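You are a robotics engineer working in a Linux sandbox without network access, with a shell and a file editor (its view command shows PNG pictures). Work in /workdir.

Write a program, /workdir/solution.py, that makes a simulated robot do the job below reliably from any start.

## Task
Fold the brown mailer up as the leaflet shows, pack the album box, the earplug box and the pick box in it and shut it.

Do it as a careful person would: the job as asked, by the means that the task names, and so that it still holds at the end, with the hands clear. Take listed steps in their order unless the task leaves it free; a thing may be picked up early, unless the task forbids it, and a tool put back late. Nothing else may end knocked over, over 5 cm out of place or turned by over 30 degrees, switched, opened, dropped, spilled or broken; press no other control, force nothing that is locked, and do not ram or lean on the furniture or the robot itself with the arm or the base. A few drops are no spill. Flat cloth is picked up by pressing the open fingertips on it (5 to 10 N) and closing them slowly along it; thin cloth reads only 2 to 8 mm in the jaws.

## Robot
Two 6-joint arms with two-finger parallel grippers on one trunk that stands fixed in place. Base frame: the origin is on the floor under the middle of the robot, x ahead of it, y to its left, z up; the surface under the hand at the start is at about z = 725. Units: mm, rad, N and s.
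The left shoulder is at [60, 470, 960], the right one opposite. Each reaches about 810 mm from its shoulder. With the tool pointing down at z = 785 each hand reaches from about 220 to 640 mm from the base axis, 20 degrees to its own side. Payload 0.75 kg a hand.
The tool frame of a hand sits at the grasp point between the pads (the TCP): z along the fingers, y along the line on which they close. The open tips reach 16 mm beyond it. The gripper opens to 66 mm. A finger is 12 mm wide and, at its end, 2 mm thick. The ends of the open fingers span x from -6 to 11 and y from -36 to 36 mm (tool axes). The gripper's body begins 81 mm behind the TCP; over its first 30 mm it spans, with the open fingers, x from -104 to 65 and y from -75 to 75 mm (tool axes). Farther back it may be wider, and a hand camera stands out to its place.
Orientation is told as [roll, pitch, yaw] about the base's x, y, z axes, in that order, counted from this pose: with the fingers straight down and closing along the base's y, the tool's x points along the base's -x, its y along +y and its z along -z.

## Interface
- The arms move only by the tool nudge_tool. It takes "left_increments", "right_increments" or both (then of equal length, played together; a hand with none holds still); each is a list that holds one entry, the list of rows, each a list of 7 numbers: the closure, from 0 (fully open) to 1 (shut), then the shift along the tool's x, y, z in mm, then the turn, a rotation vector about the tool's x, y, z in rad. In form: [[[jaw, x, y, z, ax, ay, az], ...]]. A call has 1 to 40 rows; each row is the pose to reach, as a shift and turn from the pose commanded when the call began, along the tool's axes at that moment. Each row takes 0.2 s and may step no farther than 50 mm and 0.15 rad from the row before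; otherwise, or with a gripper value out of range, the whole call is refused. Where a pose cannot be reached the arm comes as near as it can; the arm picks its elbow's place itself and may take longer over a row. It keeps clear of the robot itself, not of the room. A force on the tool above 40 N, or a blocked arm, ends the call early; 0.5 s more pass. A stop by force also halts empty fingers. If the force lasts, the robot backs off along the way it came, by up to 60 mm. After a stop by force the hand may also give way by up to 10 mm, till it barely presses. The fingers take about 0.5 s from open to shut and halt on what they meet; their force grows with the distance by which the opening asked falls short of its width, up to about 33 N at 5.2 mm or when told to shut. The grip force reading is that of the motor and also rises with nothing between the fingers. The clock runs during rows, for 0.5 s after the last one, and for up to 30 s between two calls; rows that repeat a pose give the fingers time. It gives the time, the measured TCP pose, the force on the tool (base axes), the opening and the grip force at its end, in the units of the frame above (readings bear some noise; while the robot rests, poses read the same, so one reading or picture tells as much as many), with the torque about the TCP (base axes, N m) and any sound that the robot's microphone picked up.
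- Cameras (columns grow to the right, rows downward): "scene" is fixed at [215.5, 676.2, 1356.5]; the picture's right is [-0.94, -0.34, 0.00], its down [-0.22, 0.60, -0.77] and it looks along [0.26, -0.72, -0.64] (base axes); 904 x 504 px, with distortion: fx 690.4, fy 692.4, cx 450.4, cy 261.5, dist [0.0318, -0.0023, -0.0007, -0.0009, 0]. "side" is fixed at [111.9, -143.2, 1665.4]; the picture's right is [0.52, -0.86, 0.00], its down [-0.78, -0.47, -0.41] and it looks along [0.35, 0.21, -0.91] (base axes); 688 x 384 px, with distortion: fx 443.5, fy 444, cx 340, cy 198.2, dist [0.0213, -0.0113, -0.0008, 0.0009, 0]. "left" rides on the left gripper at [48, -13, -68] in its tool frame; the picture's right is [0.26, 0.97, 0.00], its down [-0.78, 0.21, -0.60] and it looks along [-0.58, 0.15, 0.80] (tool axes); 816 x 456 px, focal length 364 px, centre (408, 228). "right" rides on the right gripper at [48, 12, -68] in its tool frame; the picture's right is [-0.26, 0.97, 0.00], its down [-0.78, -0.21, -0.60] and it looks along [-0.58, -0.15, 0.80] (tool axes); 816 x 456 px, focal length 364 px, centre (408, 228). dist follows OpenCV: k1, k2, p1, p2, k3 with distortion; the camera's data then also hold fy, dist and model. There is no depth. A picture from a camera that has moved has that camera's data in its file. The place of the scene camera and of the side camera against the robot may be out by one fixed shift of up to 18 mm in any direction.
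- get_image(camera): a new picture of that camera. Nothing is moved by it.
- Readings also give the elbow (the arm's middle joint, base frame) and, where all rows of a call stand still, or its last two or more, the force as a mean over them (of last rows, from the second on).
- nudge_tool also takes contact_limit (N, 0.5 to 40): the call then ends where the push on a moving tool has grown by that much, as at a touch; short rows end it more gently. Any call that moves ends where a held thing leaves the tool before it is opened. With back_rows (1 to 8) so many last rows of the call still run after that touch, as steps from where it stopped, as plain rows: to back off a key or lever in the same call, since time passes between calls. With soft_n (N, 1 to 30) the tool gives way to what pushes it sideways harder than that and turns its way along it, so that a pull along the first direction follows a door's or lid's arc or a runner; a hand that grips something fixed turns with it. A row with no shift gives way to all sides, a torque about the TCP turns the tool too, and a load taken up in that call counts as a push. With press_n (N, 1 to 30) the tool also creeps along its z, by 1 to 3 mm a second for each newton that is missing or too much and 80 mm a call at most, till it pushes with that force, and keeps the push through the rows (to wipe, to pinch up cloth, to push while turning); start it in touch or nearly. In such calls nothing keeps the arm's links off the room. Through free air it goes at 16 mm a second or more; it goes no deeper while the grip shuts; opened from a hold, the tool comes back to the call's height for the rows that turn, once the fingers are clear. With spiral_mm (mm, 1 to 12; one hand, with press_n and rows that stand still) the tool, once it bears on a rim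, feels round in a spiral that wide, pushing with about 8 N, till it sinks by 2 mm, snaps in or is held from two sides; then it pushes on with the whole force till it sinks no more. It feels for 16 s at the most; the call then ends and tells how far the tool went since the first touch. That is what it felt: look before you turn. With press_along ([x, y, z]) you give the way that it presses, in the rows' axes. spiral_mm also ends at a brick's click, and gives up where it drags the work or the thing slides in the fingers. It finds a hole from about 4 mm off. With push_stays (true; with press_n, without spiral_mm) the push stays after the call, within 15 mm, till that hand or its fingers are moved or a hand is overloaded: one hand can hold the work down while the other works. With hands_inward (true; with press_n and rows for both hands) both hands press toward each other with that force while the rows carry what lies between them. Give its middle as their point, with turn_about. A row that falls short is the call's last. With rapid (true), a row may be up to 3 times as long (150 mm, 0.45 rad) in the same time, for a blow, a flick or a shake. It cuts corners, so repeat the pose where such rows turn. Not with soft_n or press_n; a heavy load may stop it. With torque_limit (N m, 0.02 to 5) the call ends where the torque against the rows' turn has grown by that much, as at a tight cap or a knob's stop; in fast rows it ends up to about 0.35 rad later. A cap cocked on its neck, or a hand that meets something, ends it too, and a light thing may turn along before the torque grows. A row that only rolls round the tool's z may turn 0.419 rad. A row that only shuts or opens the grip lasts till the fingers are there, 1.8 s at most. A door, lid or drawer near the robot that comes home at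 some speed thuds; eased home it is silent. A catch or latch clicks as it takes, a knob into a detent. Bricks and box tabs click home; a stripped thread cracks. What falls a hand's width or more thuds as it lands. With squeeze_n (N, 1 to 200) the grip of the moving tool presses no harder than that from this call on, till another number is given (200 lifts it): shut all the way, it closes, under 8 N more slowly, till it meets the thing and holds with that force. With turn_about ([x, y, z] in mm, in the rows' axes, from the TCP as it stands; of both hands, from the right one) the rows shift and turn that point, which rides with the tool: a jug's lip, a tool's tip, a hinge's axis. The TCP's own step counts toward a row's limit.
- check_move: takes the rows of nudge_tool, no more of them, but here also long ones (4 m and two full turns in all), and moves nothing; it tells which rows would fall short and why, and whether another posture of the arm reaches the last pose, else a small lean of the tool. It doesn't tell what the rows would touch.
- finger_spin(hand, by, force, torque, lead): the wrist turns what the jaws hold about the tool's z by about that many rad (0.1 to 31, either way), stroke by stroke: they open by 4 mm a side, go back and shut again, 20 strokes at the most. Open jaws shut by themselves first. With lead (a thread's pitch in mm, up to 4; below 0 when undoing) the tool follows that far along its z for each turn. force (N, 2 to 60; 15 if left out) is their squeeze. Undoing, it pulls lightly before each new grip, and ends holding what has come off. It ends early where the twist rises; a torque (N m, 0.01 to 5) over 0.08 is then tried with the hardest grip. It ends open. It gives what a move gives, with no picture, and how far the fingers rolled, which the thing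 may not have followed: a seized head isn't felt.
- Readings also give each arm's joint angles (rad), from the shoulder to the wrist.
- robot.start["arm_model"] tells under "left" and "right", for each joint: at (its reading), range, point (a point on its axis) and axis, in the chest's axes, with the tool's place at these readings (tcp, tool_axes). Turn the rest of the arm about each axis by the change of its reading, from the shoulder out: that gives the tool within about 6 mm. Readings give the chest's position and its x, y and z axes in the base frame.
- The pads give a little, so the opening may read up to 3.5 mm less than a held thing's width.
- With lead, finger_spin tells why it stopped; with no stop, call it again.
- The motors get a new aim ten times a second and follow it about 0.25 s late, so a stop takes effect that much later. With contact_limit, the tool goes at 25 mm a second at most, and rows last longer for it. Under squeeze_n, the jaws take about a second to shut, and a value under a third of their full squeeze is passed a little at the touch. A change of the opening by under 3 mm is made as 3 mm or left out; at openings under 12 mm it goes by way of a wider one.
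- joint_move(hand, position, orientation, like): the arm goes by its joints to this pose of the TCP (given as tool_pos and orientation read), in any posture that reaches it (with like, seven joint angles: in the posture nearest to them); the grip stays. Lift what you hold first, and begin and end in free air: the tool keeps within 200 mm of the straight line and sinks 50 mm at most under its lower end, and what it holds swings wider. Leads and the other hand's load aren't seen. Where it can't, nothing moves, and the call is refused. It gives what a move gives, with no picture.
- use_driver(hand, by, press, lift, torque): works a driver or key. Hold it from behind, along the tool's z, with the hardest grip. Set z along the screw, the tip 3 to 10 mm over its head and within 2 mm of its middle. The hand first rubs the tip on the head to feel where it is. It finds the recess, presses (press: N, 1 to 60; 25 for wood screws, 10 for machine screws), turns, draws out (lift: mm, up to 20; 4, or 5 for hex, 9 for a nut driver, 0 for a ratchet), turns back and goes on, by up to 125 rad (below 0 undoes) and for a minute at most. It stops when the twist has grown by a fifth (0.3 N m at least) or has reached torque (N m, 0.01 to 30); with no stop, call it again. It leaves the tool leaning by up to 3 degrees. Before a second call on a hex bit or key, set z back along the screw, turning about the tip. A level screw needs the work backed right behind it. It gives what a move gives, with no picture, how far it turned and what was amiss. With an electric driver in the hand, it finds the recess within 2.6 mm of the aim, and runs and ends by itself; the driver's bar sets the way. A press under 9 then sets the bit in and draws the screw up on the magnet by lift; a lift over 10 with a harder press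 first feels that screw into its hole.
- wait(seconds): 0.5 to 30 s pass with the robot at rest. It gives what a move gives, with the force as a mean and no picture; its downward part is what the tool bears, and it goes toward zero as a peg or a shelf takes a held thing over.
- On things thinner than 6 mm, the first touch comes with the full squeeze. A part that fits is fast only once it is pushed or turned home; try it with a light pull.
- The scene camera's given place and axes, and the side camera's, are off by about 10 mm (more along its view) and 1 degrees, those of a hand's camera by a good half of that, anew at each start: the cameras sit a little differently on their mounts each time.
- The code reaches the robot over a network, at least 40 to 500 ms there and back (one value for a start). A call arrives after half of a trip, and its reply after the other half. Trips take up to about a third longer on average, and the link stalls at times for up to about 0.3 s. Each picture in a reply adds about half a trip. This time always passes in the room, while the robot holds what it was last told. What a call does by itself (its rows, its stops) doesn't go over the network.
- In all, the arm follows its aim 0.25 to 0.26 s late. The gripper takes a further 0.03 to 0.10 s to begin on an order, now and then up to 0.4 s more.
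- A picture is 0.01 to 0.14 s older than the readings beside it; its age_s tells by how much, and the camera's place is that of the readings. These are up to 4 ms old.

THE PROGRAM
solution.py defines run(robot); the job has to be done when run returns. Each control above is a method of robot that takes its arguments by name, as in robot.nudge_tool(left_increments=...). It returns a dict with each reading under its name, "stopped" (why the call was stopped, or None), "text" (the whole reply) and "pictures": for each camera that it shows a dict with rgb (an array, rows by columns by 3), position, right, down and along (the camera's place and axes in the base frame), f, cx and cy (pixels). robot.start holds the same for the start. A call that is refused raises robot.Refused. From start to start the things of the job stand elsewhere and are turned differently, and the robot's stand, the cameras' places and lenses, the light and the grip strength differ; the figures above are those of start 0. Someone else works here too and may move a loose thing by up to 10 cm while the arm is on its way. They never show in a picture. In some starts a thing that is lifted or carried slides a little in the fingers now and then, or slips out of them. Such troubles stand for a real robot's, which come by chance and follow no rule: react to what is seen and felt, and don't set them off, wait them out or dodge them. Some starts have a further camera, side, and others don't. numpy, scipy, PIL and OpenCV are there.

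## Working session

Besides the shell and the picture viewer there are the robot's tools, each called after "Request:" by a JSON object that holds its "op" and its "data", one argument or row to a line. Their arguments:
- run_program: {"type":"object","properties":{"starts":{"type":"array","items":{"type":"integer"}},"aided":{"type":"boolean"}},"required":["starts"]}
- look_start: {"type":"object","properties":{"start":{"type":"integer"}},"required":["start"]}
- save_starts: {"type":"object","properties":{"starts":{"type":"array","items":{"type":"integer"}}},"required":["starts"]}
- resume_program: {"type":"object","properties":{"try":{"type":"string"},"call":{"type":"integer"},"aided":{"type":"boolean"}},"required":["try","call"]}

Start 0 reads:
time: 0.0
left_tool_pos: [371.0, 192.3, 1026.1]
left_orientation: [0.012, 0.016, -0.005]
left_contact_force: [0.2, -0.7, -0.2]
left_ft_torque: [-0.02, -0.02, 0.01]
left_gripper_width: 66.0
left_finger_force: 0.0
left_joint angles: [0.728, 0.213, 0.0, 1.408, 0.002, 1.541, 0.723]
left_elbow: [151.0, 389.0, 1241.0]
right_tool_pos: [336.7, -104.7, 1029.5]
right_orientation: [-0.017, 0.012, 0.004]
right_contact_force: [-0.4, -1.4, -0.9]
right_ft_torque: [0.01, -0.01, 0.01]
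right_gripper_width: 66.0
right_finger_force: 0.1
right_joint angles: [0.923, 0.365, 0.0, 1.173, 0.0, 1.625, 0.918]
right_elbow: [158.0, -339.9, 1218.9]
chest position: [-0.1, 0.0, 959.9]
chest axes: [[1.0, 0.0, 0.0], [0.0, 1.0, 0.0], [0.0, 0.0, 1.0]]
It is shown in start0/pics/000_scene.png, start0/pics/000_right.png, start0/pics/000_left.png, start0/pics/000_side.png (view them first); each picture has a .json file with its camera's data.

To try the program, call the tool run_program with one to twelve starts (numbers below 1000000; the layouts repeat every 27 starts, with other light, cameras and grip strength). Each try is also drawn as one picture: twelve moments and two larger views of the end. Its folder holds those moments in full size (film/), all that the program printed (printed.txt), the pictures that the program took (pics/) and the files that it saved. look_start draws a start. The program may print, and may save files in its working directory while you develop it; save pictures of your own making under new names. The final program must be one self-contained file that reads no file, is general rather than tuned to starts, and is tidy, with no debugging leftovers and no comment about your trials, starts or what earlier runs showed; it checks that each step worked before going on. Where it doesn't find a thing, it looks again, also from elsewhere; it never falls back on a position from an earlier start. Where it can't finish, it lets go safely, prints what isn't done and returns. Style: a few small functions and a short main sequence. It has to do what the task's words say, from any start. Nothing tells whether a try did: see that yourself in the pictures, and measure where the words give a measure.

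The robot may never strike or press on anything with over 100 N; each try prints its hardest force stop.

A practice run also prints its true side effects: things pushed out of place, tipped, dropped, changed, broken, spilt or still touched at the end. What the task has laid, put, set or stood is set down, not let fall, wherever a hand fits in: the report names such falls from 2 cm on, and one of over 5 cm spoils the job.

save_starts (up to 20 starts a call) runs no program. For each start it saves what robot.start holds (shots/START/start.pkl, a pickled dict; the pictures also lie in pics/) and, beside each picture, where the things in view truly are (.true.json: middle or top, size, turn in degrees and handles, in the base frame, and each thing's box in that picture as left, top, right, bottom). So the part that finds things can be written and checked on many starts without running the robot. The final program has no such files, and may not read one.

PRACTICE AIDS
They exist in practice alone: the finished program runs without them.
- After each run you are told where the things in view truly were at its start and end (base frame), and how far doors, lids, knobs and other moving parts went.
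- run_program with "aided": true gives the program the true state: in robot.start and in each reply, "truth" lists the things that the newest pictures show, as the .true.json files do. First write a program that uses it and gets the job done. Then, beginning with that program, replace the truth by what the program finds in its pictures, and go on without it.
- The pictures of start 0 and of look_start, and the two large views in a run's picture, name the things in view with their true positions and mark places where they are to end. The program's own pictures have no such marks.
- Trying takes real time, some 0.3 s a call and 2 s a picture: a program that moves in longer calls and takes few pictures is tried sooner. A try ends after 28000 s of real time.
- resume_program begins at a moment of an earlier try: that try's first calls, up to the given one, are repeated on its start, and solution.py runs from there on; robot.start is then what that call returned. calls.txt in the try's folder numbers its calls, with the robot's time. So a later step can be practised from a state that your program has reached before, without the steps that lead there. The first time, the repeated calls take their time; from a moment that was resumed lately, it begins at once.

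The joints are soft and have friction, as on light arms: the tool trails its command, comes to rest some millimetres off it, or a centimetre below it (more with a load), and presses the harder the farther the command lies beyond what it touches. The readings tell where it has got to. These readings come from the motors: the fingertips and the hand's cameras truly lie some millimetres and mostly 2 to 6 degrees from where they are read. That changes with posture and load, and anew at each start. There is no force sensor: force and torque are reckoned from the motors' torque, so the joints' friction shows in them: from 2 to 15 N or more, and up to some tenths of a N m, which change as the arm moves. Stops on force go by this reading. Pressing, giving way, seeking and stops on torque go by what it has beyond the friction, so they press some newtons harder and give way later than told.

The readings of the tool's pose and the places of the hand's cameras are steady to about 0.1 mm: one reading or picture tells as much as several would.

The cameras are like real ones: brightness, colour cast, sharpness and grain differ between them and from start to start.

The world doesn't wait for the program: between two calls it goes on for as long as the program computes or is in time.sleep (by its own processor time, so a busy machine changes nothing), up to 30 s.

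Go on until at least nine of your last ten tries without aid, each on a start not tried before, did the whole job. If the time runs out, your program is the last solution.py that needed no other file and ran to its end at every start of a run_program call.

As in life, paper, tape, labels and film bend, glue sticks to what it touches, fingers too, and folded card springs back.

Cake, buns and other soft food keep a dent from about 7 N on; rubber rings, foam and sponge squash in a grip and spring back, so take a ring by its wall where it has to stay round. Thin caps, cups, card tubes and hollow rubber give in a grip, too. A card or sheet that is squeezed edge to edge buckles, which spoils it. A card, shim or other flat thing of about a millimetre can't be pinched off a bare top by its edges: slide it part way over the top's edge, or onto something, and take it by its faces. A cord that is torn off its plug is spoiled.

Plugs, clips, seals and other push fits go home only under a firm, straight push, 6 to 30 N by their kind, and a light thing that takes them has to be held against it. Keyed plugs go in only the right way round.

```bash
cd /workdir; ls -laR . | head -50; cat start0/pics/*.json; nproc; free -g; python3 -V
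```

```text
.:
total 16
drwxr-xr-x  4 agent agent 4096 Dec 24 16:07 .
drwxr-xr-x 22 root  root  4096 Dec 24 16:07 ..
drwxr-xr-x  2 agent agent 4096 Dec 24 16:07 pics
drwxr-xr-x  3 agent agent 4096 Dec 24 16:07 start0

./pics:
total 8
drwxr-xr-x 2 agent agent 4096 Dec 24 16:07 .
drwxr-xr-x 4 agent agent 4096 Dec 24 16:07 ..

./start0:
total 12
drwxr-xr-x 3 agent agent 4096 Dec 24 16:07 .
drwxr-xr-x 4 agent agent 4096 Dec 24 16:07 ..
drwxr-xr-x 2 agent agent 4096 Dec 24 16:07 pics

./start0/pics:
total 2024
drwxr-xr-x 2 agent agent   4096 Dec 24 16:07 .
drwxr-xr-x 3 agent agent   4096 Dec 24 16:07 ..
-rw-r--r-- 1 agent agent    196 Jan  1  1970 000_left.json
-rw-r--r-- 1 agent agent 468655 Jan  1  1970 000_left.png
-rw-r--r-- 1 agent agent    196 Jan  1  1970 000_right.json
-rw-r--r-- 1 agent agent 528284 Jan  1  1970 000_right.png
-rw-r--r-- 1 agent agent    276 Jan  1  1970 000_scene.json
-rw-r--r-- 1 agent agent 619216 Jan  1  1970 000_scene.png
-rw-r--r-- 1 agent agent    273 Jan  1  1970 000_side.json
-rw-r--r-- 1 agent agent 423371 Jan  1  1970 000_side.png
{"position": [324.1, 179.7, 1094.4], "right": [-0.2532, 0.9672, 0.0149], "down": [0.7855, 0.1965, 0.5868], "along": [0.5647, 0.1604, -0.8095], "f": 363.6, "cx": 408.0, "cy": 228.0, "age_s": 0.038}{"position": [291.0, -91.0, 1096.9], "right": [0.2499, 0.9681, -0.0201], "down": [0.7834, -0.19, 0.5918], "along": [0.5691, -0.1637, -0.8058], "f": 363.6, "cx": 408.0, "cy": 228.0, "age_s": 0.044}{"position": [215.5, 676.2, 1356.5], "right": [-0.9405, -0.3398, 0.0], "down": [-0.2173, 0.6015, -0.7687], "along": [0.2612, -0.723, -0.6396], "f": 690.4, "cx": 450.4, "cy": 261.5, "fy": 692.4, "dist": [0.0318, -0.0023, -0.0007, -0.0009, 0], "model": "radial", "age_s": 0.036}{"position": [111.9, -143.2, 1665.4], "right": [0.516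, -0.8566, 0.0], "down": [-0.7832, -0.4718, -0.4051], "along": [0.347, 0.209, -0.9143], "f": 443.5, "cx": 340.0, "cy": 198.2, "fy": 444.0, "dist": [0.0213, -0.0113, -0.0008, 0.0009, 0], "model": "radial", "age_s": 0.033}2
               total        used        free      shared  buff/cache   available
Mem:               3           0           3           0           0           3
Swap:              0           0           0
Python 3.13.15
```

View /workdir/start0/pics/000_scene.png

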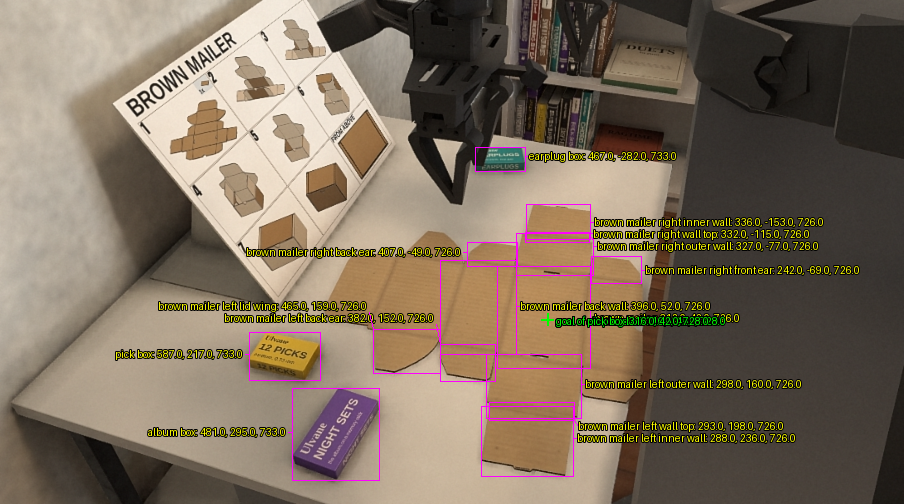

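View /workdir/start0/pics/000_side.png

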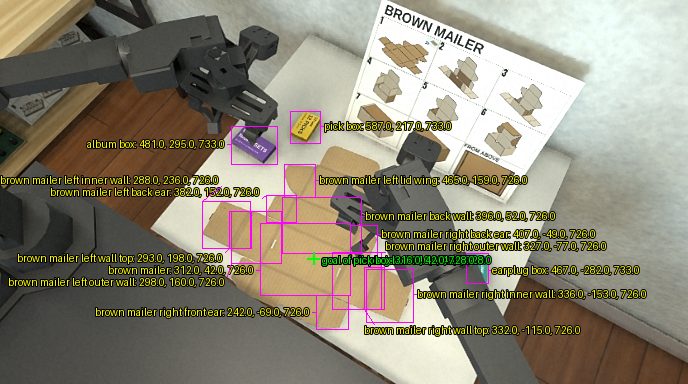

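View /workdir/start0/pics/000_left.png

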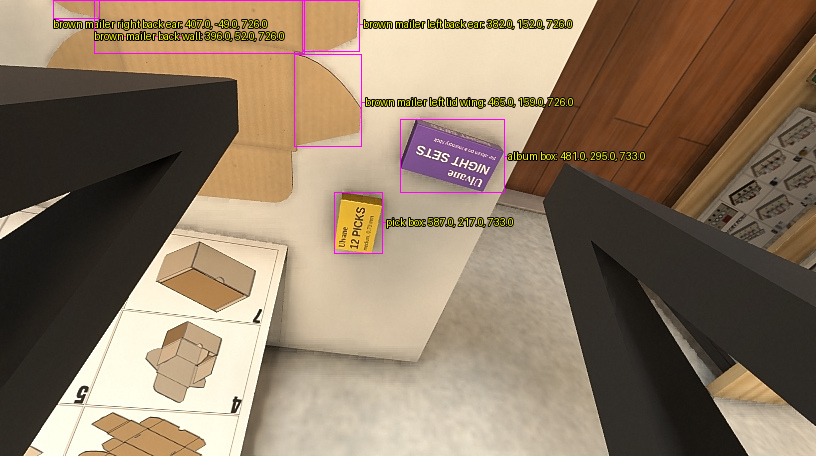

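View /workdir/start0/pics/000_right.png

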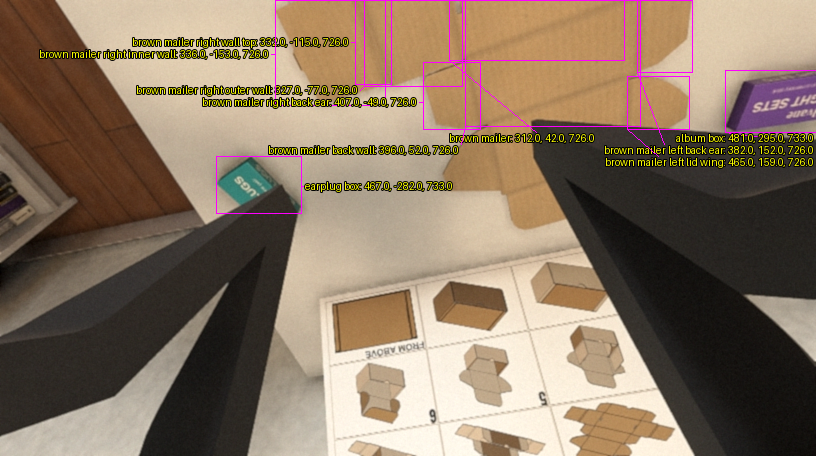

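Request:
{"op": "save_starts", "data": {
  "starts": [0,1,2,3,4,5,6,7,8,9,10,11,12,13,14,15,16,17,18,19]
}}

```text
shots/0: start.pkl, pics/000_scene.true.json, pics/000_right.true.json, pics/000_left.true.json, pics/000_side.true.json
shots/1: start.pkl, pics/000_scene.true.json, pics/000_right.true.json, pics/000_left.true.json, pics/000_side.true.json
shots/2: start.pkl, pics/000_scene.true.json, pics/000_right.true.json, pics/000_left.true.json, pics/000_side.true.json
shots/3: start.pkl, pics/000_scene.true.json, pics/000_right.true.json, pics/000_left.true.json, pics/000_side.true.json
shots/4: start.pkl, pics/000_scene.true.json, pics/000_right.true.json, pics/000_left.true.json, pics/000_side.true.json
shots/5: start.pkl, pics/000_scene.true.json, pics/000_right.true.json, pics/000_left.true.json, pics/000_side.true.json
shots/6: start.pkl, pics/000_scene.true.json, pics/000_right.true.json, pics/000_left.true.json, pics/000_side.true.json
shots/7: start.pkl, pics/000_scene.true.json, pics/000_right.true.json, pics/000_left.true.json, pics/000_side.true.json
shots/8: start.pkl, pics/000_scene.true.json, pics/000_right.true.json, pics/000_left.true.json, pics/000_side.true.json
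shots/9: start.pkl, pics/000_scene.true.json, pics/000_right.true.json, pics/000_left.true.json, pics/000_side.true.json
shots/10: start.pkl, pics/000_scene.true.json, pics/000_right.true.json, pics/000_left.true.json, pics/000_side.true.json
shots/11: start.pkl, pics/000_scene.true.json, pics/000_right.true.json, pics/000_left.true.json, pics/000_side.true.json
shots/12: start.pkl, pics/000_scene.true.json, pics/000_right.true.json, pics/000_left.true.json, pics/000_side.true.json
shots/13: start.pkl, pics/000_scene.true.json, pics/000_right.true.json, pics/000_left.true.json, pics/000_side.true.json
shots/14: start.pkl, pics/000_scene.true.json, pics/000_right.true.json, pics/000_left.true.json, pics/000_side.true.json
shots/15: start.pkl, pics/000_scene.true.json, pics/000_right.true.json, pics/000_left.true.json, pics/000_side.true.json
shots/16: start.pkl, pics/000_scene.true.json, pics/000_right.true.json, pics/000_left.true.json, pics/000_side.true.json
shots/17: start.pkl, pics/000_scene.true.json, pics/000_right.true.json, pics/000_left.true.json, pics/000_side.true.json
shots/18: start.pkl, pics/000_scene.true.json, pics/000_right.true.json, pics/000_left.true.json, pics/000_side.true.json
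shots/19: start.pkl, pics/000_scene.true.json, pics/000_right.true.json, pics/000_left.true.json, pics/000_side.true.json
```

Request:
{"op": "save_starts", "data": {
  "starts": [20,21,22,23,24,25,26]
}}

```text
shots/20: start.pkl, pics/000_scene.true.json, pics/000_right.true.json, pics/000_left.true.json, pics/000_side.true.json
shots/21: start.pkl, pics/000_scene.true.json, pics/000_right.true.json, pics/000_left.true.json, pics/000_side.true.json
shots/22: start.pkl, pics/000_scene.true.json, pics/000_right.true.json, pics/000_left.true.json, pics/000_side.true.json
shots/23: start.pkl, pics/000_scene.true.json, pics/000_right.true.json, pics/000_left.true.json, pics/000_side.true.json
shots/24: start.pkl, pics/000_scene.true.json, pics/000_right.true.json, pics/000_left.true.json, pics/000_side.true.json
shots/25: start.pkl, pics/000_scene.true.json, pics/000_right.true.json, pics/000_left.true.json, pics/000_side.true.json
shots/26: start.pkl, pics/000_scene.true.json, pics/000_right.true.json, pics/000_left.true.json, pics/000_side.true.json
```

```bash
cd /workdir; cat shots/0/pics/000_scene.true.json; echo; python3 -c "
import pickle,pprint
d=pickle.load(open('shots/0/start.pkl','rb'))
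for k,v in d.items():
    if k=='pictures':
        for c,p in v.items(): print(c,{a:(b if a!='rgb' else b.shape) for a,b in p.items()})
    else: print(k); pprint.pprint(v,width=200)
"; pip list 2>/dev/null
```

```text
{"time_s": 0.0, "things": [{"name": "brown mailer", "centre": [312.0, 42.0, 726.0], "size": [166.0, 98.0, 3.0], "yaw": -83.0, "tilt": 0, "foot_top_z": [725.0, 728.0], "box": [497, 266, 590, 368]}, {"name": "album box", "centre": [481.0, 295.0, 733.0], "size": [95.0, 50.0, 16.0], "yaw": -93.0, "tilt": 0, "foot_top_z": [725.0, 741.0], "box": [292, 388, 379, 480]}, {"name": "brown mailer inside", "top": [316.0, 42.0, 728.0], "size": [122.0, 71.0], "yaw": -83.0}, {"name": "earplug box", "centre": [467.0, -282.0, 733.0], "size": [80.0, 48.0, 16.0], "yaw": -159.0, "tilt": 0, "foot_top_z": [725.0, 741.0], "box": [475, 147, 525, 171]}, {"name": "pick box", "centre": [587.0, 217.0, 733.0], "size": [70.0, 45.0, 16.0], "yaw": -177.0, "tilt": 0, "foot_top_z": [725.0, 741.0], "box": [249, 332, 320, 380]}, {"name": "brown mailer left back ear", "centre": [382.0, 152.0, 726.0], "handles": [[377.0, 167.0, 726.0]], "moves": "turns", "axis": [0.99, 0.12, 0.0], "pivot": [387.0, 131.0, 726.0], "now": 0.0, "shut_open": [90.0, 0.0], "box": [440, 344, 495, 381]}, {"name": "brown mailer right outer wall", "centre": [327.0, -77.0, 726.0], "moves": "turns", "axis": [-0.99, -0.12, 0.0], "pivot": [322.0, -41.0, 726.0], "now": -0.0, "shut_open": [90.0, 0.0], "box": [516, 233, 593, 275]}, {"name": "brown mailer right wall top", "centre": [332.0, -115.0, 726.0], "moves": "turns", "axis": [-0.99, -0.12, 0.0], "pivot": [331.0, -112.0, 726.0], "now": -0.0, "shut_open": [90.0, 0.0], "box": [525, 232, 589, 242]}, {"name": "brown mailer left wall top", "centre": [293.0, 198.0, 726.0], "moves":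 "turns", "axis": [0.99, 0.12, 0.0], "pivot": [293.0, 195.0, 726.0], "now": -0.0, "shut_open": [90.0, 0.0], "box": [489, 402, 574, 420]}, {"name": "brown mailer right inner wall", "centre": [336.0, -153.0, 726.0], "handles": [[340.0, -180.0, 726.0]], "moves": "turns", "axis": [-0.99, -0.12, 0.0], "pivot": [332.0, -118.0, 726.0], "now": -0.0, "shut_open": [90.0, 0.0], "box": [526, 204, 590, 239]}, {"name": "brown mailer left outer wall", "centre": [298.0, 160.0, 726.0], "moves": "turns", "axis": [0.99, 0.12, 0.0], "pivot": [302.0, 124.0, 726.0], "now": -0.0, "shut_open": [90.0, 0.0], "box": [486, 354, 581, 418]}, {"name": "brown mailer left inner wall", "centre": [288.0, 236.0, 726.0], "handles": [[285.0, 263.0, 726.0]], "moves": "turns", "axis": [0.99, 0.12, 0.0], "pivot": [292.0, 201.0, 726.0], "now": -0.0, "shut_open": [90.0, 0.0], "box": [481, 406, 573, 476]}, {"name": "brown mailer left lid wing", "centre": [465.0, 159.0, 726.0], "handles": [[470.0, 188.0, 726.0]], "moves": "turns", "axis": [0.99, 0.12, 0.0], "pivot": [468.0, 133.0, 726.0], "now": 0.0, "shut_open": [90.0, 0.0], "box": [373, 329, 440, 373]}, {"name": "brown mailer right front ear", "centre": [242.0, -69.0, 726.0], "handles": [[248.0, -84.0, 726.0]], "moves": "turns", "axis": [-0.99, -0.12, 0.0], "pivot": [237.0, -48.0, 726.0], "now": -0.0, "shut_open": [90.0, 0.0], "box": [591, 256, 641, 283]}, {"name": "brown mailer right back ear", "centre": [407.0, -49.0, 726.0], "handles": [[405.0, -65.0, 726.0]], "moves": "turns", "axis": [-0.99, -0.12, 0.0], "pivot": [407.0, -27.0, 726.0], "now": 0.0, "shut_open": [90.0, 0.0], "box": [467, 242, 517, 266]}, {"name": "brown mailer back wall", "centre": [396.0, 52.0, 726.0], "moves": "turns", "axis": [0.12, -0.99, 0.0], "pivot": [361.0, 48.0, 726.0], "now": -0.0, "shut_open":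 [90.0, 0.0], "box": [440, 260, 516, 354]}]}
stopped
None
text
('time: 0.0\n'
 'left_tool_pos: [371.0, 192.3, 1026.1]\n'
 'left_orientation: [0.012, 0.016, -0.005]\n'
 'left_contact_force: [0.2, -0.7, -0.2]\n'
 'left_ft_torque: [-0.02, -0.02, 0.01]\n'
 'left_gripper_width: 66.0\n'
 'left_finger_force: 0.0\n'
 'left_joint angles: [0.728, 0.213, 0.0, 1.408, 0.002, 1.541, 0.723]\n'
 'left_elbow: [151.0, 389.0, 1241.0]\n'
 'right_tool_pos: [336.7, -104.7, 1029.5]\n'
 'right_orientation: [-0.017, 0.012, 0.004]\n'
 'right_contact_force: [-0.4, -1.4, -0.9]\n'
 'right_ft_torque: [0.01, -0.01, 0.01]\n'
 'right_gripper_width: 66.0\n'
 'right_finger_force: 0.1\n'
 'right_joint angles: [0.923, 0.365, 0.0, 1.173, 0.0, 1.625, 0.918]\n'
 'right_elbow: [158.0, -339.9, 1218.9]\n'
 'chest position: [-0.1, 0.0, 959.9]\n'
 'chest axes: [[1.0, 0.0, 0.0], [0.0, 1.0, 0.0], [0.0, 0.0, 1.0]]')
time
0.0
left_tool_pos
[371.0, 192.3, 1026.1]
left_orientation
[0.012, 0.016, -0.005]
left_contact_force
[0.2, -0.7, -0.2]
left_ft_torque
[-0.02, -0.02, 0.01]
left_gripper_width
66.0
left_finger_force
0.0
left_joint angles
[0.728, 0.213, 0.0, 1.408, 0.002, 1.541, 0.723]
left_elbow
[151.0, 389.0, 1241.0]
right_tool_pos
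[336.7, -104.7, 1029.5]
right_orientation
[-0.017, 0.012, 0.004]
right_contact_force
[-0.4, -1.4, -0.9]
right_ft_torque
[0.01, -0.01, 0.01]
right_gripper_width
66.0
right_finger_force
0.1
right_joint angles
[0.923, 0.365, 0.0, 1.173, 0.0, 1.625, 0.918]
right_elbow
[158.0, -339.9, 1218.9]
chest position
[-0.1, 0.0, 959.9]
chest axes
[[1.0, 0.0, 0.0], [0.0, 1.0, 0.0], [0.0, 0.0, 1.0]]
scene {'position': array([ 215.5,  676.2, 1356.5]), 'right': array([-0.9405, -0.3398,  0.    ]), 'down': array([-0.2173,  0.6015, -0.7687]), 'along': array([ 0.2612, -0.723 , -0.6396]), 'f': 690.4, 'cx': 450.4, 'cy': 261.5, 'fy': 692.4, 'dist': array([ 0.0318, -0.0023, -0.0007, -0.0009,  0.    ]), 'model': 'radial', 'age_s': 0.036, 'rgb': (504, 904, 3)}
right {'position': array([ 291. ,  -91. , 1096.9]), 'right': array([ 0.2499,  0.9681, -0.0201]), 'down': array([ 0.7834, -0.19  ,  0.5918]), 'along': array([ 0.5691, -0.1637, -0.8058]), 'f': 363.6, 'cx': 408.0, 'cy': 228.0, 'age_s': 0.044, 'rgb': (456, 816, 3)}
left {'position': array([ 324.1,  179.7, 1094.4]), 'right': array([-0.2532,  0.9672,  0.0149]), 'down': array([0.7855, 0.1965, 0.5868]), 'along': array([ 0.5647,  0.1604, -0.8095]), 'f': 363.6, 'cx': 408.0, 'cy': 228.0, 'age_s': 0.038, 'rgb': (456, 816, 3)}
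side {'position': array([ 111.9, -143.2, 1665.4]), 'right': array([ 0.516 , -0.8566,  0.    ]), 'down': array([-0.7832, -0.4718, -0.4051]), 'along': array([ 0.347 ,  0.209 , -0.9143]), 'f': 443.5, 'cx': 340.0, 'cy': 198.2, 'fy': 444.0, 'dist': array([ 0.0213, -0.0113, -0.0008,  0.0009,  0.    ]), 'model': 'radial', 'age_s': 0.033, 'rgb': (384, 688, 3)}
arm_model
{'left': {'at': [0.72798, 0.21206, 0.0, 1.40883, 0.00227, 1.54165, 0.72257],
          'axis': [[0.0, 0.0, -1.0], [0.6654, 0.7465, 0.0], [0.0, 0.0, 0.0], [0.6654, 0.7465, 0.0], [-0.7455, 0.6646, 0.0502], [0.6653, 0.7466, -0.0022], [0.0172, -0.0124, 0.9998]],
          'point': [[60.0, 470.0, -48.0], [60.0, 470.0, 0.0], [60.0, 470.0, 0.0], [150.6, 389.2, 280.7], [299.7, 256.3, 270.7], [374.3, 189.9, 265.7], [372.5, 191.2, 161.0]],
          'range': [[-3.05433, 3.05433], [-1.81514, 1.22173], [0.0, 0.0], [0.03491, 3.10669], [-3.05433, 3.05433], [-1.8326, 2.19911], [-3.05433, 3.05433]],
          'slides': [False, False, False, False, False, False, False],
          'tcp': [370.9, 192.3, 66.0],
          'tool_axes': [[-0.9999, 0.0045, 0.0165], [0.0047, 0.9999, 0.0123], [-0.0164, 0.0124, -0.9998]]},
 'right': {'at': [0.92276, 0.36425, 0.0, 1.17321, -0.00035, 1.62543, 0.91769],
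           'axis': [[0.0, 0.0, 1.0], [-0.7973, 0.6036, 0.0], [0.0, 0.0, 0.0], [-0.7973, 0.6036, 0.0], [0.6033, 0.7968, 0.0334], [-0.7973, 0.6036, -0.0004], [-0.0125, -0.0172, -0.9998]],
           'point': [[60.0, -470.0, -48.1], [60.0, -470.0, 0.0], [60.0, -470.0, 0.0], [158.1, -340.4, 259.1], [278.8, -181.1, 265.8], [339.1, -101.4, 269.1], [337.8, -103.2, 164.4]],
           'range': [[-3.05433, 3.05433], [-1.81514, 1.22173], [0.0, 0.0], [0.03491, 3.10669], [-3.05433, 3.05433], [-1.8326, 2.19911], [-3.05433, 3.05433]],
           'slides': [False, False, False, False, False, False, False],
           'tcp': [336.7, -104.8, 69.4],
           'tool_axes': [[-0.9999, -0.0042, 0.0118], [-0.0044, 0.9998, -0.0171], [-0.0117, -0.0172, -0.9998]]}}
```

```bash
cd /workdir; cat > summ.py <<'E'
import json,glob,pickle
import numpy as np
for s in range(27):
    T={}
    for c in ['scene','side','left','right']:
        try:
            for t in json.load(open(f'shots/{s}/pics/000_{c}.true.json'))['things']: T[t['name']]=t
        except Exception as e: pass
    d=pickle.load(open(f'shots/{s}/start.pkl','rb'))
    o=f"{s} "
    for n in ['brown mailer','album box','earplug box','pick box']:
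        t=T.get(n)
        o+= f"| {n[:5]} {t['centre']} {t['size']} {t['yaw']} " if t else f'| {n} none'
    print(o, len(T), [n for n in T if 'mailer' not in n and 'box' not in n], list(d['pictures']), d['chest position'])
E
python3 summ.py; python3 - <<'E'
import json
T={}
for s in range(27):
  for c in ['scene','side','left','right']:
    for t in json.load(open(f'/workdir/shots/{s}/pics/000_{c}.true.json'))['things']: T.setdefault(t['name'],[]).append(s)
for k,v in T.items(): print(k,len(set(v)))
E
```

```text
0 | brown [312.0, 42.0, 726.0] [166.0, 98.0, 3.0] -83.0 | album [481.0, 295.0, 733.0] [95.0, 50.0, 16.0] -93.0 | earpl [467.0, -282.0, 733.0] [80.0, 48.0, 16.0] -159.0 | pick  [587.0, 217.0, 733.0] [70.0, 45.0, 16.0] -177.0  16 [] ['scene', 'right', 'left', 'side'] [-0.1, 0.0, 959.9]
1 | brown [243.0, 2.0, 726.0] [166.0, 98.0, 3.0] -115.0 | album [514.0, 132.0, 733.0] [95.0, 50.0, 16.0] -80.0 | earpl [521.0, -287.0, 733.0] [80.0, 48.0, 16.0] -21.0 | pick  [403.0, 146.0, 733.0] [70.0, 45.0, 16.0] -35.0  16 [] ['scene', 'right', 'left', 'side'] [-0.1, 0.1, 960.0]
2 | brown [293.0, 12.0, 726.0] [166.0, 98.0, 3.0] -74.0 | album [250.0, 302.0, 733.0] [95.0, 50.0, 16.0] 164.0 | earpl [442.0, -245.0, 733.0] [80.0, 48.0, 16.0] 31.0 | pick  [465.0, 276.0, 733.0] [70.0, 45.0, 16.0] -103.0  16 [] ['scene', 'right', 'left', 'side'] [0.0, 0.0, 960.0]
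3 | brown [326.0, 16.0, 726.0] [166.0, 98.0, 3.0] -99.0 | album [671.0, 254.0, 733.0] [95.0, 50.0, 16.0] -18.0 | earpl [404.0, -344.0, 733.0] [80.0, 48.0, 16.0] -138.0 | pick  [592.0, 175.0, 733.0] [70.0, 45.0, 16.0] -176.0  16 [] ['scene', 'right', 'left', 'side'] [-0.1, 0.1, 960.3]
4 | brown [315.0, 23.0, 726.0] [166.0, 98.0, 3.0] -104.0 | album [482.0, 296.0, 733.0] [95.0, 50.0, 16.0] 154.0 | earpl [451.0, -234.0, 733.0] [80.0, 48.0, 16.0] -67.0 | pick  [528.0, 191.0, 733.0] [70.0, 45.0, 16.0] -15.0  16 [] ['scene', 'right', 'left', 'side'] [-0.0, -0.1, 960.0]
5 | brown [234.0, -48.0, 726.0] [166.0, 98.0, 3.0] -102.0 | album [438.0, 131.0, 733.0] [95.0, 50.0, 16.0] -124.0 | earpl [520.0, -291.0, 733.0] [80.0, 48.0, 16.0] 40.0 | pick  [547.0, 210.0, 733.0] [70.0, 45.0, 16.0] 19.0  16 [] ['scene', 'right', 'left', 'side'] [0.0, 0.0, 960.0]
6 | brown [258.0, 11.0, 726.0] [166.0, 98.0, 3.0] -104.0 | album [429.0, 307.0, 733.0] [95.0, 50.0, 16.0] 13.0 | earpl [367.0, -262.0, 733.0] [80.0, 48.0, 16.0] -153.0 | pick  [529.0, 148.0, 733.0] [70.0, 45.0, 16.0] 62.0  16 [] ['scene', 'right', 'left', 'side'] [0.1, 0.1, 960.1]
7 | brown [265.0, 54.0, 726.0] [166.0, 98.0, 3.0] -100.0 | album [383.0, 299.0, 733.0] [95.0, 50.0, 16.0] 147.0 | earpl [361.0, -208.0, 733.0] [80.0, 48.0, 16.0] -88.0 | pick  [536.0, 358.0, 733.0] [70.0, 45.0, 16.0] -96.0  16 [] ['scene', 'right', 'left', 'side'] [0.1, 0.2, 960.0]
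8 | brown [309.0, -12.0, 726.0] [166.0, 98.0, 3.0] -75.0 | album [432.0, 266.0, 733.0] [95.0, 50.0, 16.0] 36.0 | earpl [506.0, -230.0, 733.0] [80.0, 48.0, 16.0] -75.0 | pick  [622.0, 274.0, 733.0] [70.0, 45.0, 16.0] 20.0  16 [] ['scene', 'right', 'left', 'side'] [0.1, 0.0, 960.0]
9 | brown [279.0, -80.0, 726.0] [166.0, 98.0, 3.0] -120.0 | album [241.0, 156.0, 733.0] [95.0, 50.0, 16.0] 113.0 | earpl [436.0, -361.0, 733.0] [80.0, 48.0, 16.0] -36.0 | pick  [514.0, 124.0, 733.0] [70.0, 45.0, 16.0] -37.0  16 [] ['scene', 'right', 'left', 'side'] [0.1, -0.0, 959.8]
10 | brown [272.0, -11.0, 726.0] [166.0, 98.0, 3.0] -89.0 | album [497.0, 229.0, 733.0] [95.0, 50.0, 16.0] 68.0 | earpl [408.0, -244.0, 733.0] [80.0, 48.0, 16.0] -63.0 | pick  [388.0, 264.0, 733.0] [70.0, 45.0, 16.0] 67.0  16 [] ['scene', 'right', 'left', 'side'] [-0.1, -0.0, 960.0]
11 | brown [362.0, -7.0, 726.0] [166.0, 98.0, 3.0] -56.0 | album [466.0, 290.0, 733.0] [95.0, 50.0, 16.0] -95.0 | earpl [597.0, -161.0, 733.0] [80.0, 48.0, 16.0] 3.0 | pick  [663.0, 268.0, 733.0] [70.0, 45.0, 16.0] -50.0  16 [] ['scene', 'right', 'left', 'side'] [-0.2, -0.0, 960.0]
12 | brown [279.0, -118.0, 726.0] [166.0, 98.0, 3.0] -83.0 | album [374.0, 161.0, 733.0] [95.0, 50.0, 16.0] -38.0 | earpl [487.0, -287.0, 733.0] [80.0, 48.0, 16.0] -139.0 | pick  [494.0, 123.0, 733.0] [70.0, 45.0, 16.0] -74.0  16 [] ['scene', 'right', 'left', 'side'] [-0.1, 0.0, 960.0]
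13 | brown [345.0, 139.0, 726.0] [166.0, 98.0, 3.0] -96.0 | album [508.0, 368.0, 733.0] [95.0, 50.0, 16.0] 180.0 | earpl [464.0, -128.0, 733.0] [80.0, 48.0, 16.0] -99.0 | pick  [613.0, 303.0, 733.0] [70.0, 45.0, 16.0] 106.0  16 [] ['scene', 'right', 'left', 'side'] [-0.0, -0.1, 960.0]
14 | brown [326.0, -16.0, 726.0] [166.0, 98.0, 3.0] -91.0 | album [294.0, 266.0, 733.0] [95.0, 50.0, 16.0] 0.0 | earpl [417.0, -294.0, 733.0] [80.0, 48.0, 16.0] 87.0 | pick  [431.0, 268.0, 733.0] [70.0, 45.0, 16.0] -171.0  16 [] ['scene', 'right', 'left', 'side'] [0.1, 0.1, 959.9]
15 | brown [346.0, 27.0, 726.0] [166.0, 98.0, 3.0] -59.0 | album [385.0, 282.0, 733.0] [95.0, 50.0, 16.0] -138.0 | earpl [555.0, -245.0, 733.0] [80.0, 48.0, 16.0] 52.0 | pick  [558.0, 311.0, 733.0] [70.0, 45.0, 16.0] 97.0  16 [] ['scene', 'right', 'left', 'side'] [0.1, -0.0, 959.9]
16 | brown [340.0, 93.0, 726.0] [166.0, 98.0, 3.0] -105.0 | album [327.0, 356.0, 733.0] [95.0, 50.0, 16.0] 5.0 | earpl [473.0, -208.0, 733.0] [80.0, 48.0, 16.0] -33.0 | pick  [498.0, 308.0, 733.0] [70.0, 45.0, 16.0] -103.0  16 [] ['scene', 'right', 'left', 'side'] [-0.0, -0.0, 960.2]
17 | brown [342.0, -4.0, 726.0] [166.0, 98.0, 3.0] -115.0 | album [549.0, 107.0, 733.0] [95.0, 50.0, 16.0] 143.0 | earpl [322.0, -308.0, 733.0] [80.0, 48.0, 16.0] -155.0 | pick  [516.0, 249.0, 733.0] [70.0, 45.0, 16.0] 1.0  16 [] ['scene', 'right', 'left', 'side'] [-0.1, -0.2, 959.8]
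18 | brown [270.0, 165.0, 726.0] [166.0, 98.0, 3.0] -120.0 | album [513.0, 287.0, 733.0] [95.0, 50.0, 16.0] 134.0 | earpl [456.0, -138.0, 733.0] [80.0, 48.0, 16.0] 172.0 | pick  [451.0, 414.0, 733.0] [70.0, 45.0, 16.0] 158.0  16 [] ['scene', 'right', 'left', 'side'] [0.0, -0.0, 960.1]
19 | brown [319.0, 53.0, 726.0] [166.0, 98.0, 3.0] -101.0 | album [266.0, 335.0, 733.0] [95.0, 50.0, 16.0] 117.0 | earpl [577.0, -120.0, 733.0] [80.0, 48.0, 16.0] -7.0 | pick  [515.0, 278.0, 733.0] [70.0, 45.0, 16.0] 67.0  16 [] ['scene', 'right', 'left', 'side'] [0.2, 0.1, 959.9]
20 | brown [350.0, 4.0, 726.0] [166.0, 98.0, 3.0] -113.0 | album [485.0, 286.0, 733.0] [95.0, 50.0, 16.0] 143.0 | earpl [388.0, -256.0, 733.0] [80.0, 48.0, 16.0] 32.0 | pick  [617.0, 286.0, 733.0] [70.0, 45.0, 16.0] 99.0  16 [] ['scene', 'right', 'left', 'side'] [0.1, -0.1, 959.7]
21 | brown [347.0, 9.0, 726.0] [166.0, 98.0, 3.0] -91.0 | album [275.0, 307.0, 733.0] [95.0, 50.0, 16.0] 87.0 | earpl [574.0, -264.0, 733.0] [80.0, 48.0, 16.0] 62.0 | pick  [545.0, 206.0, 733.0] [70.0, 45.0, 16.0] 86.0  16 [] ['scene', 'right', 'left', 'side'] [-0.1, -0.2, 960.0]
22 | brown [244.0, 59.0, 726.0] [166.0, 98.0, 3.0] -66.0 | album [347.0, 314.0, 733.0] [95.0, 50.0, 16.0] 10.0 | earpl [512.0, -115.0, 733.0] [80.0, 48.0, 16.0] 37.0 | pick  [581.0, 259.0, 733.0] [70.0, 45.0, 16.0] 0.0  16 [] ['scene', 'right', 'left', 'side'] [0.1, 0.2, 959.9]
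23 | brown [305.0, 31.0, 726.0] [166.0, 98.0, 3.0] -74.0 | album [365.0, 315.0, 733.0] [95.0, 50.0, 16.0] -32.0 | earpl [660.0, -288.0, 733.0] [80.0, 48.0, 16.0] 11.0 | pick  [475.0, 279.0, 733.0] [70.0, 45.0, 16.0] 113.0  16 [] ['scene', 'right', 'left', 'side'] [0.0, -0.1, 960.1]
24 | brown [274.0, 159.0, 726.0] [166.0, 98.0, 3.0] -82.0 | album [344.0, 426.0, 733.0] [95.0, 50.0, 16.0] 25.0 | earpl [398.0, -88.0, 733.0] [80.0, 48.0, 16.0] 139.0 | pick  [457.0, 394.0, 733.0] [70.0, 45.0, 16.0] 153.0  16 [] ['scene', 'right', 'left', 'side'] [-0.0, 0.1, 960.1]
25 | brown [315.0, -16.0, 726.0] [166.0, 98.0, 3.0] -74.0 | album [410.0, 265.0, 733.0] [95.0, 50.0, 16.0] -78.0 | earpl [543.0, -232.0, 733.0] [80.0, 48.0, 16.0] 87.0 | pick  [567.0, 231.0, 733.0] [70.0, 45.0, 16.0] -43.0  16 [] ['scene', 'right', 'left', 'side'] [0.0, 0.1, 959.8]
26 | brown [319.0, -8.0, 726.0] [166.0, 98.0, 3.0] -88.0 | album [429.0, 226.0, 733.0] [95.0, 50.0, 16.0] 101.0 | earpl [519.0, -240.0, 733.0] [80.0, 48.0, 16.0] 37.0 | pick  [536.0, 250.0, 733.0] [70.0, 45.0, 16.0] -73.0  16 [] ['scene', 'right', 'left', 'side'] [-0.2, 0.0, 960.1]
brown mailer 27
album box 27
brown mailer inside 27
earplug box 27
pick box 27
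brown mailer left back ear 21
brown mailer right outer wall 26
brown mailer right wall top 24
brown mailer left wall top 18
brown mailer right inner wall 23
brown mailer left outer wall 14
brown mailer left inner wall 21
brown mailer left lid wing 11
brown mailer right front ear 22
brown mailer right back ear 25
brown mailer back wall 23
brown mailer right lid wing 19
brown mailer lid 18
brown mailer tuck flap 8
brown mailer left front ear 8
brown mailer front wall 16
```

```bash
cd /workdir; python3 - <<'E'
import pickle,cv2,numpy as np
for name,cam,sc in [('scene','scene',0.5),('side','side',0.65)]:
  for part in range(2):
    ims=[]
    for s in range(part*16,min(27,part*16+16)):
        d=pickle.load(open(f'shots/{s}/start.pkl','rb'))
        im=d['pictures'][cam]['rgb'][:,:,::-1].copy()
        im=cv2.resize(im,(452,252),interpolation=cv2.INTER_AREA)
        cv2.putText(im,str(s),(5,20),0,0.7,(0,0,255),2)
        ims.append(im)
    while len(ims)%4: ims.append(ims[0]*0)
    cv2.imwrite(f'pics/m_{name}{part}.png',np.vstack([np.hstack(ims[i:i+4]) for i in range(0,len(ims),4)]))
E
```

```text
(no output)
```

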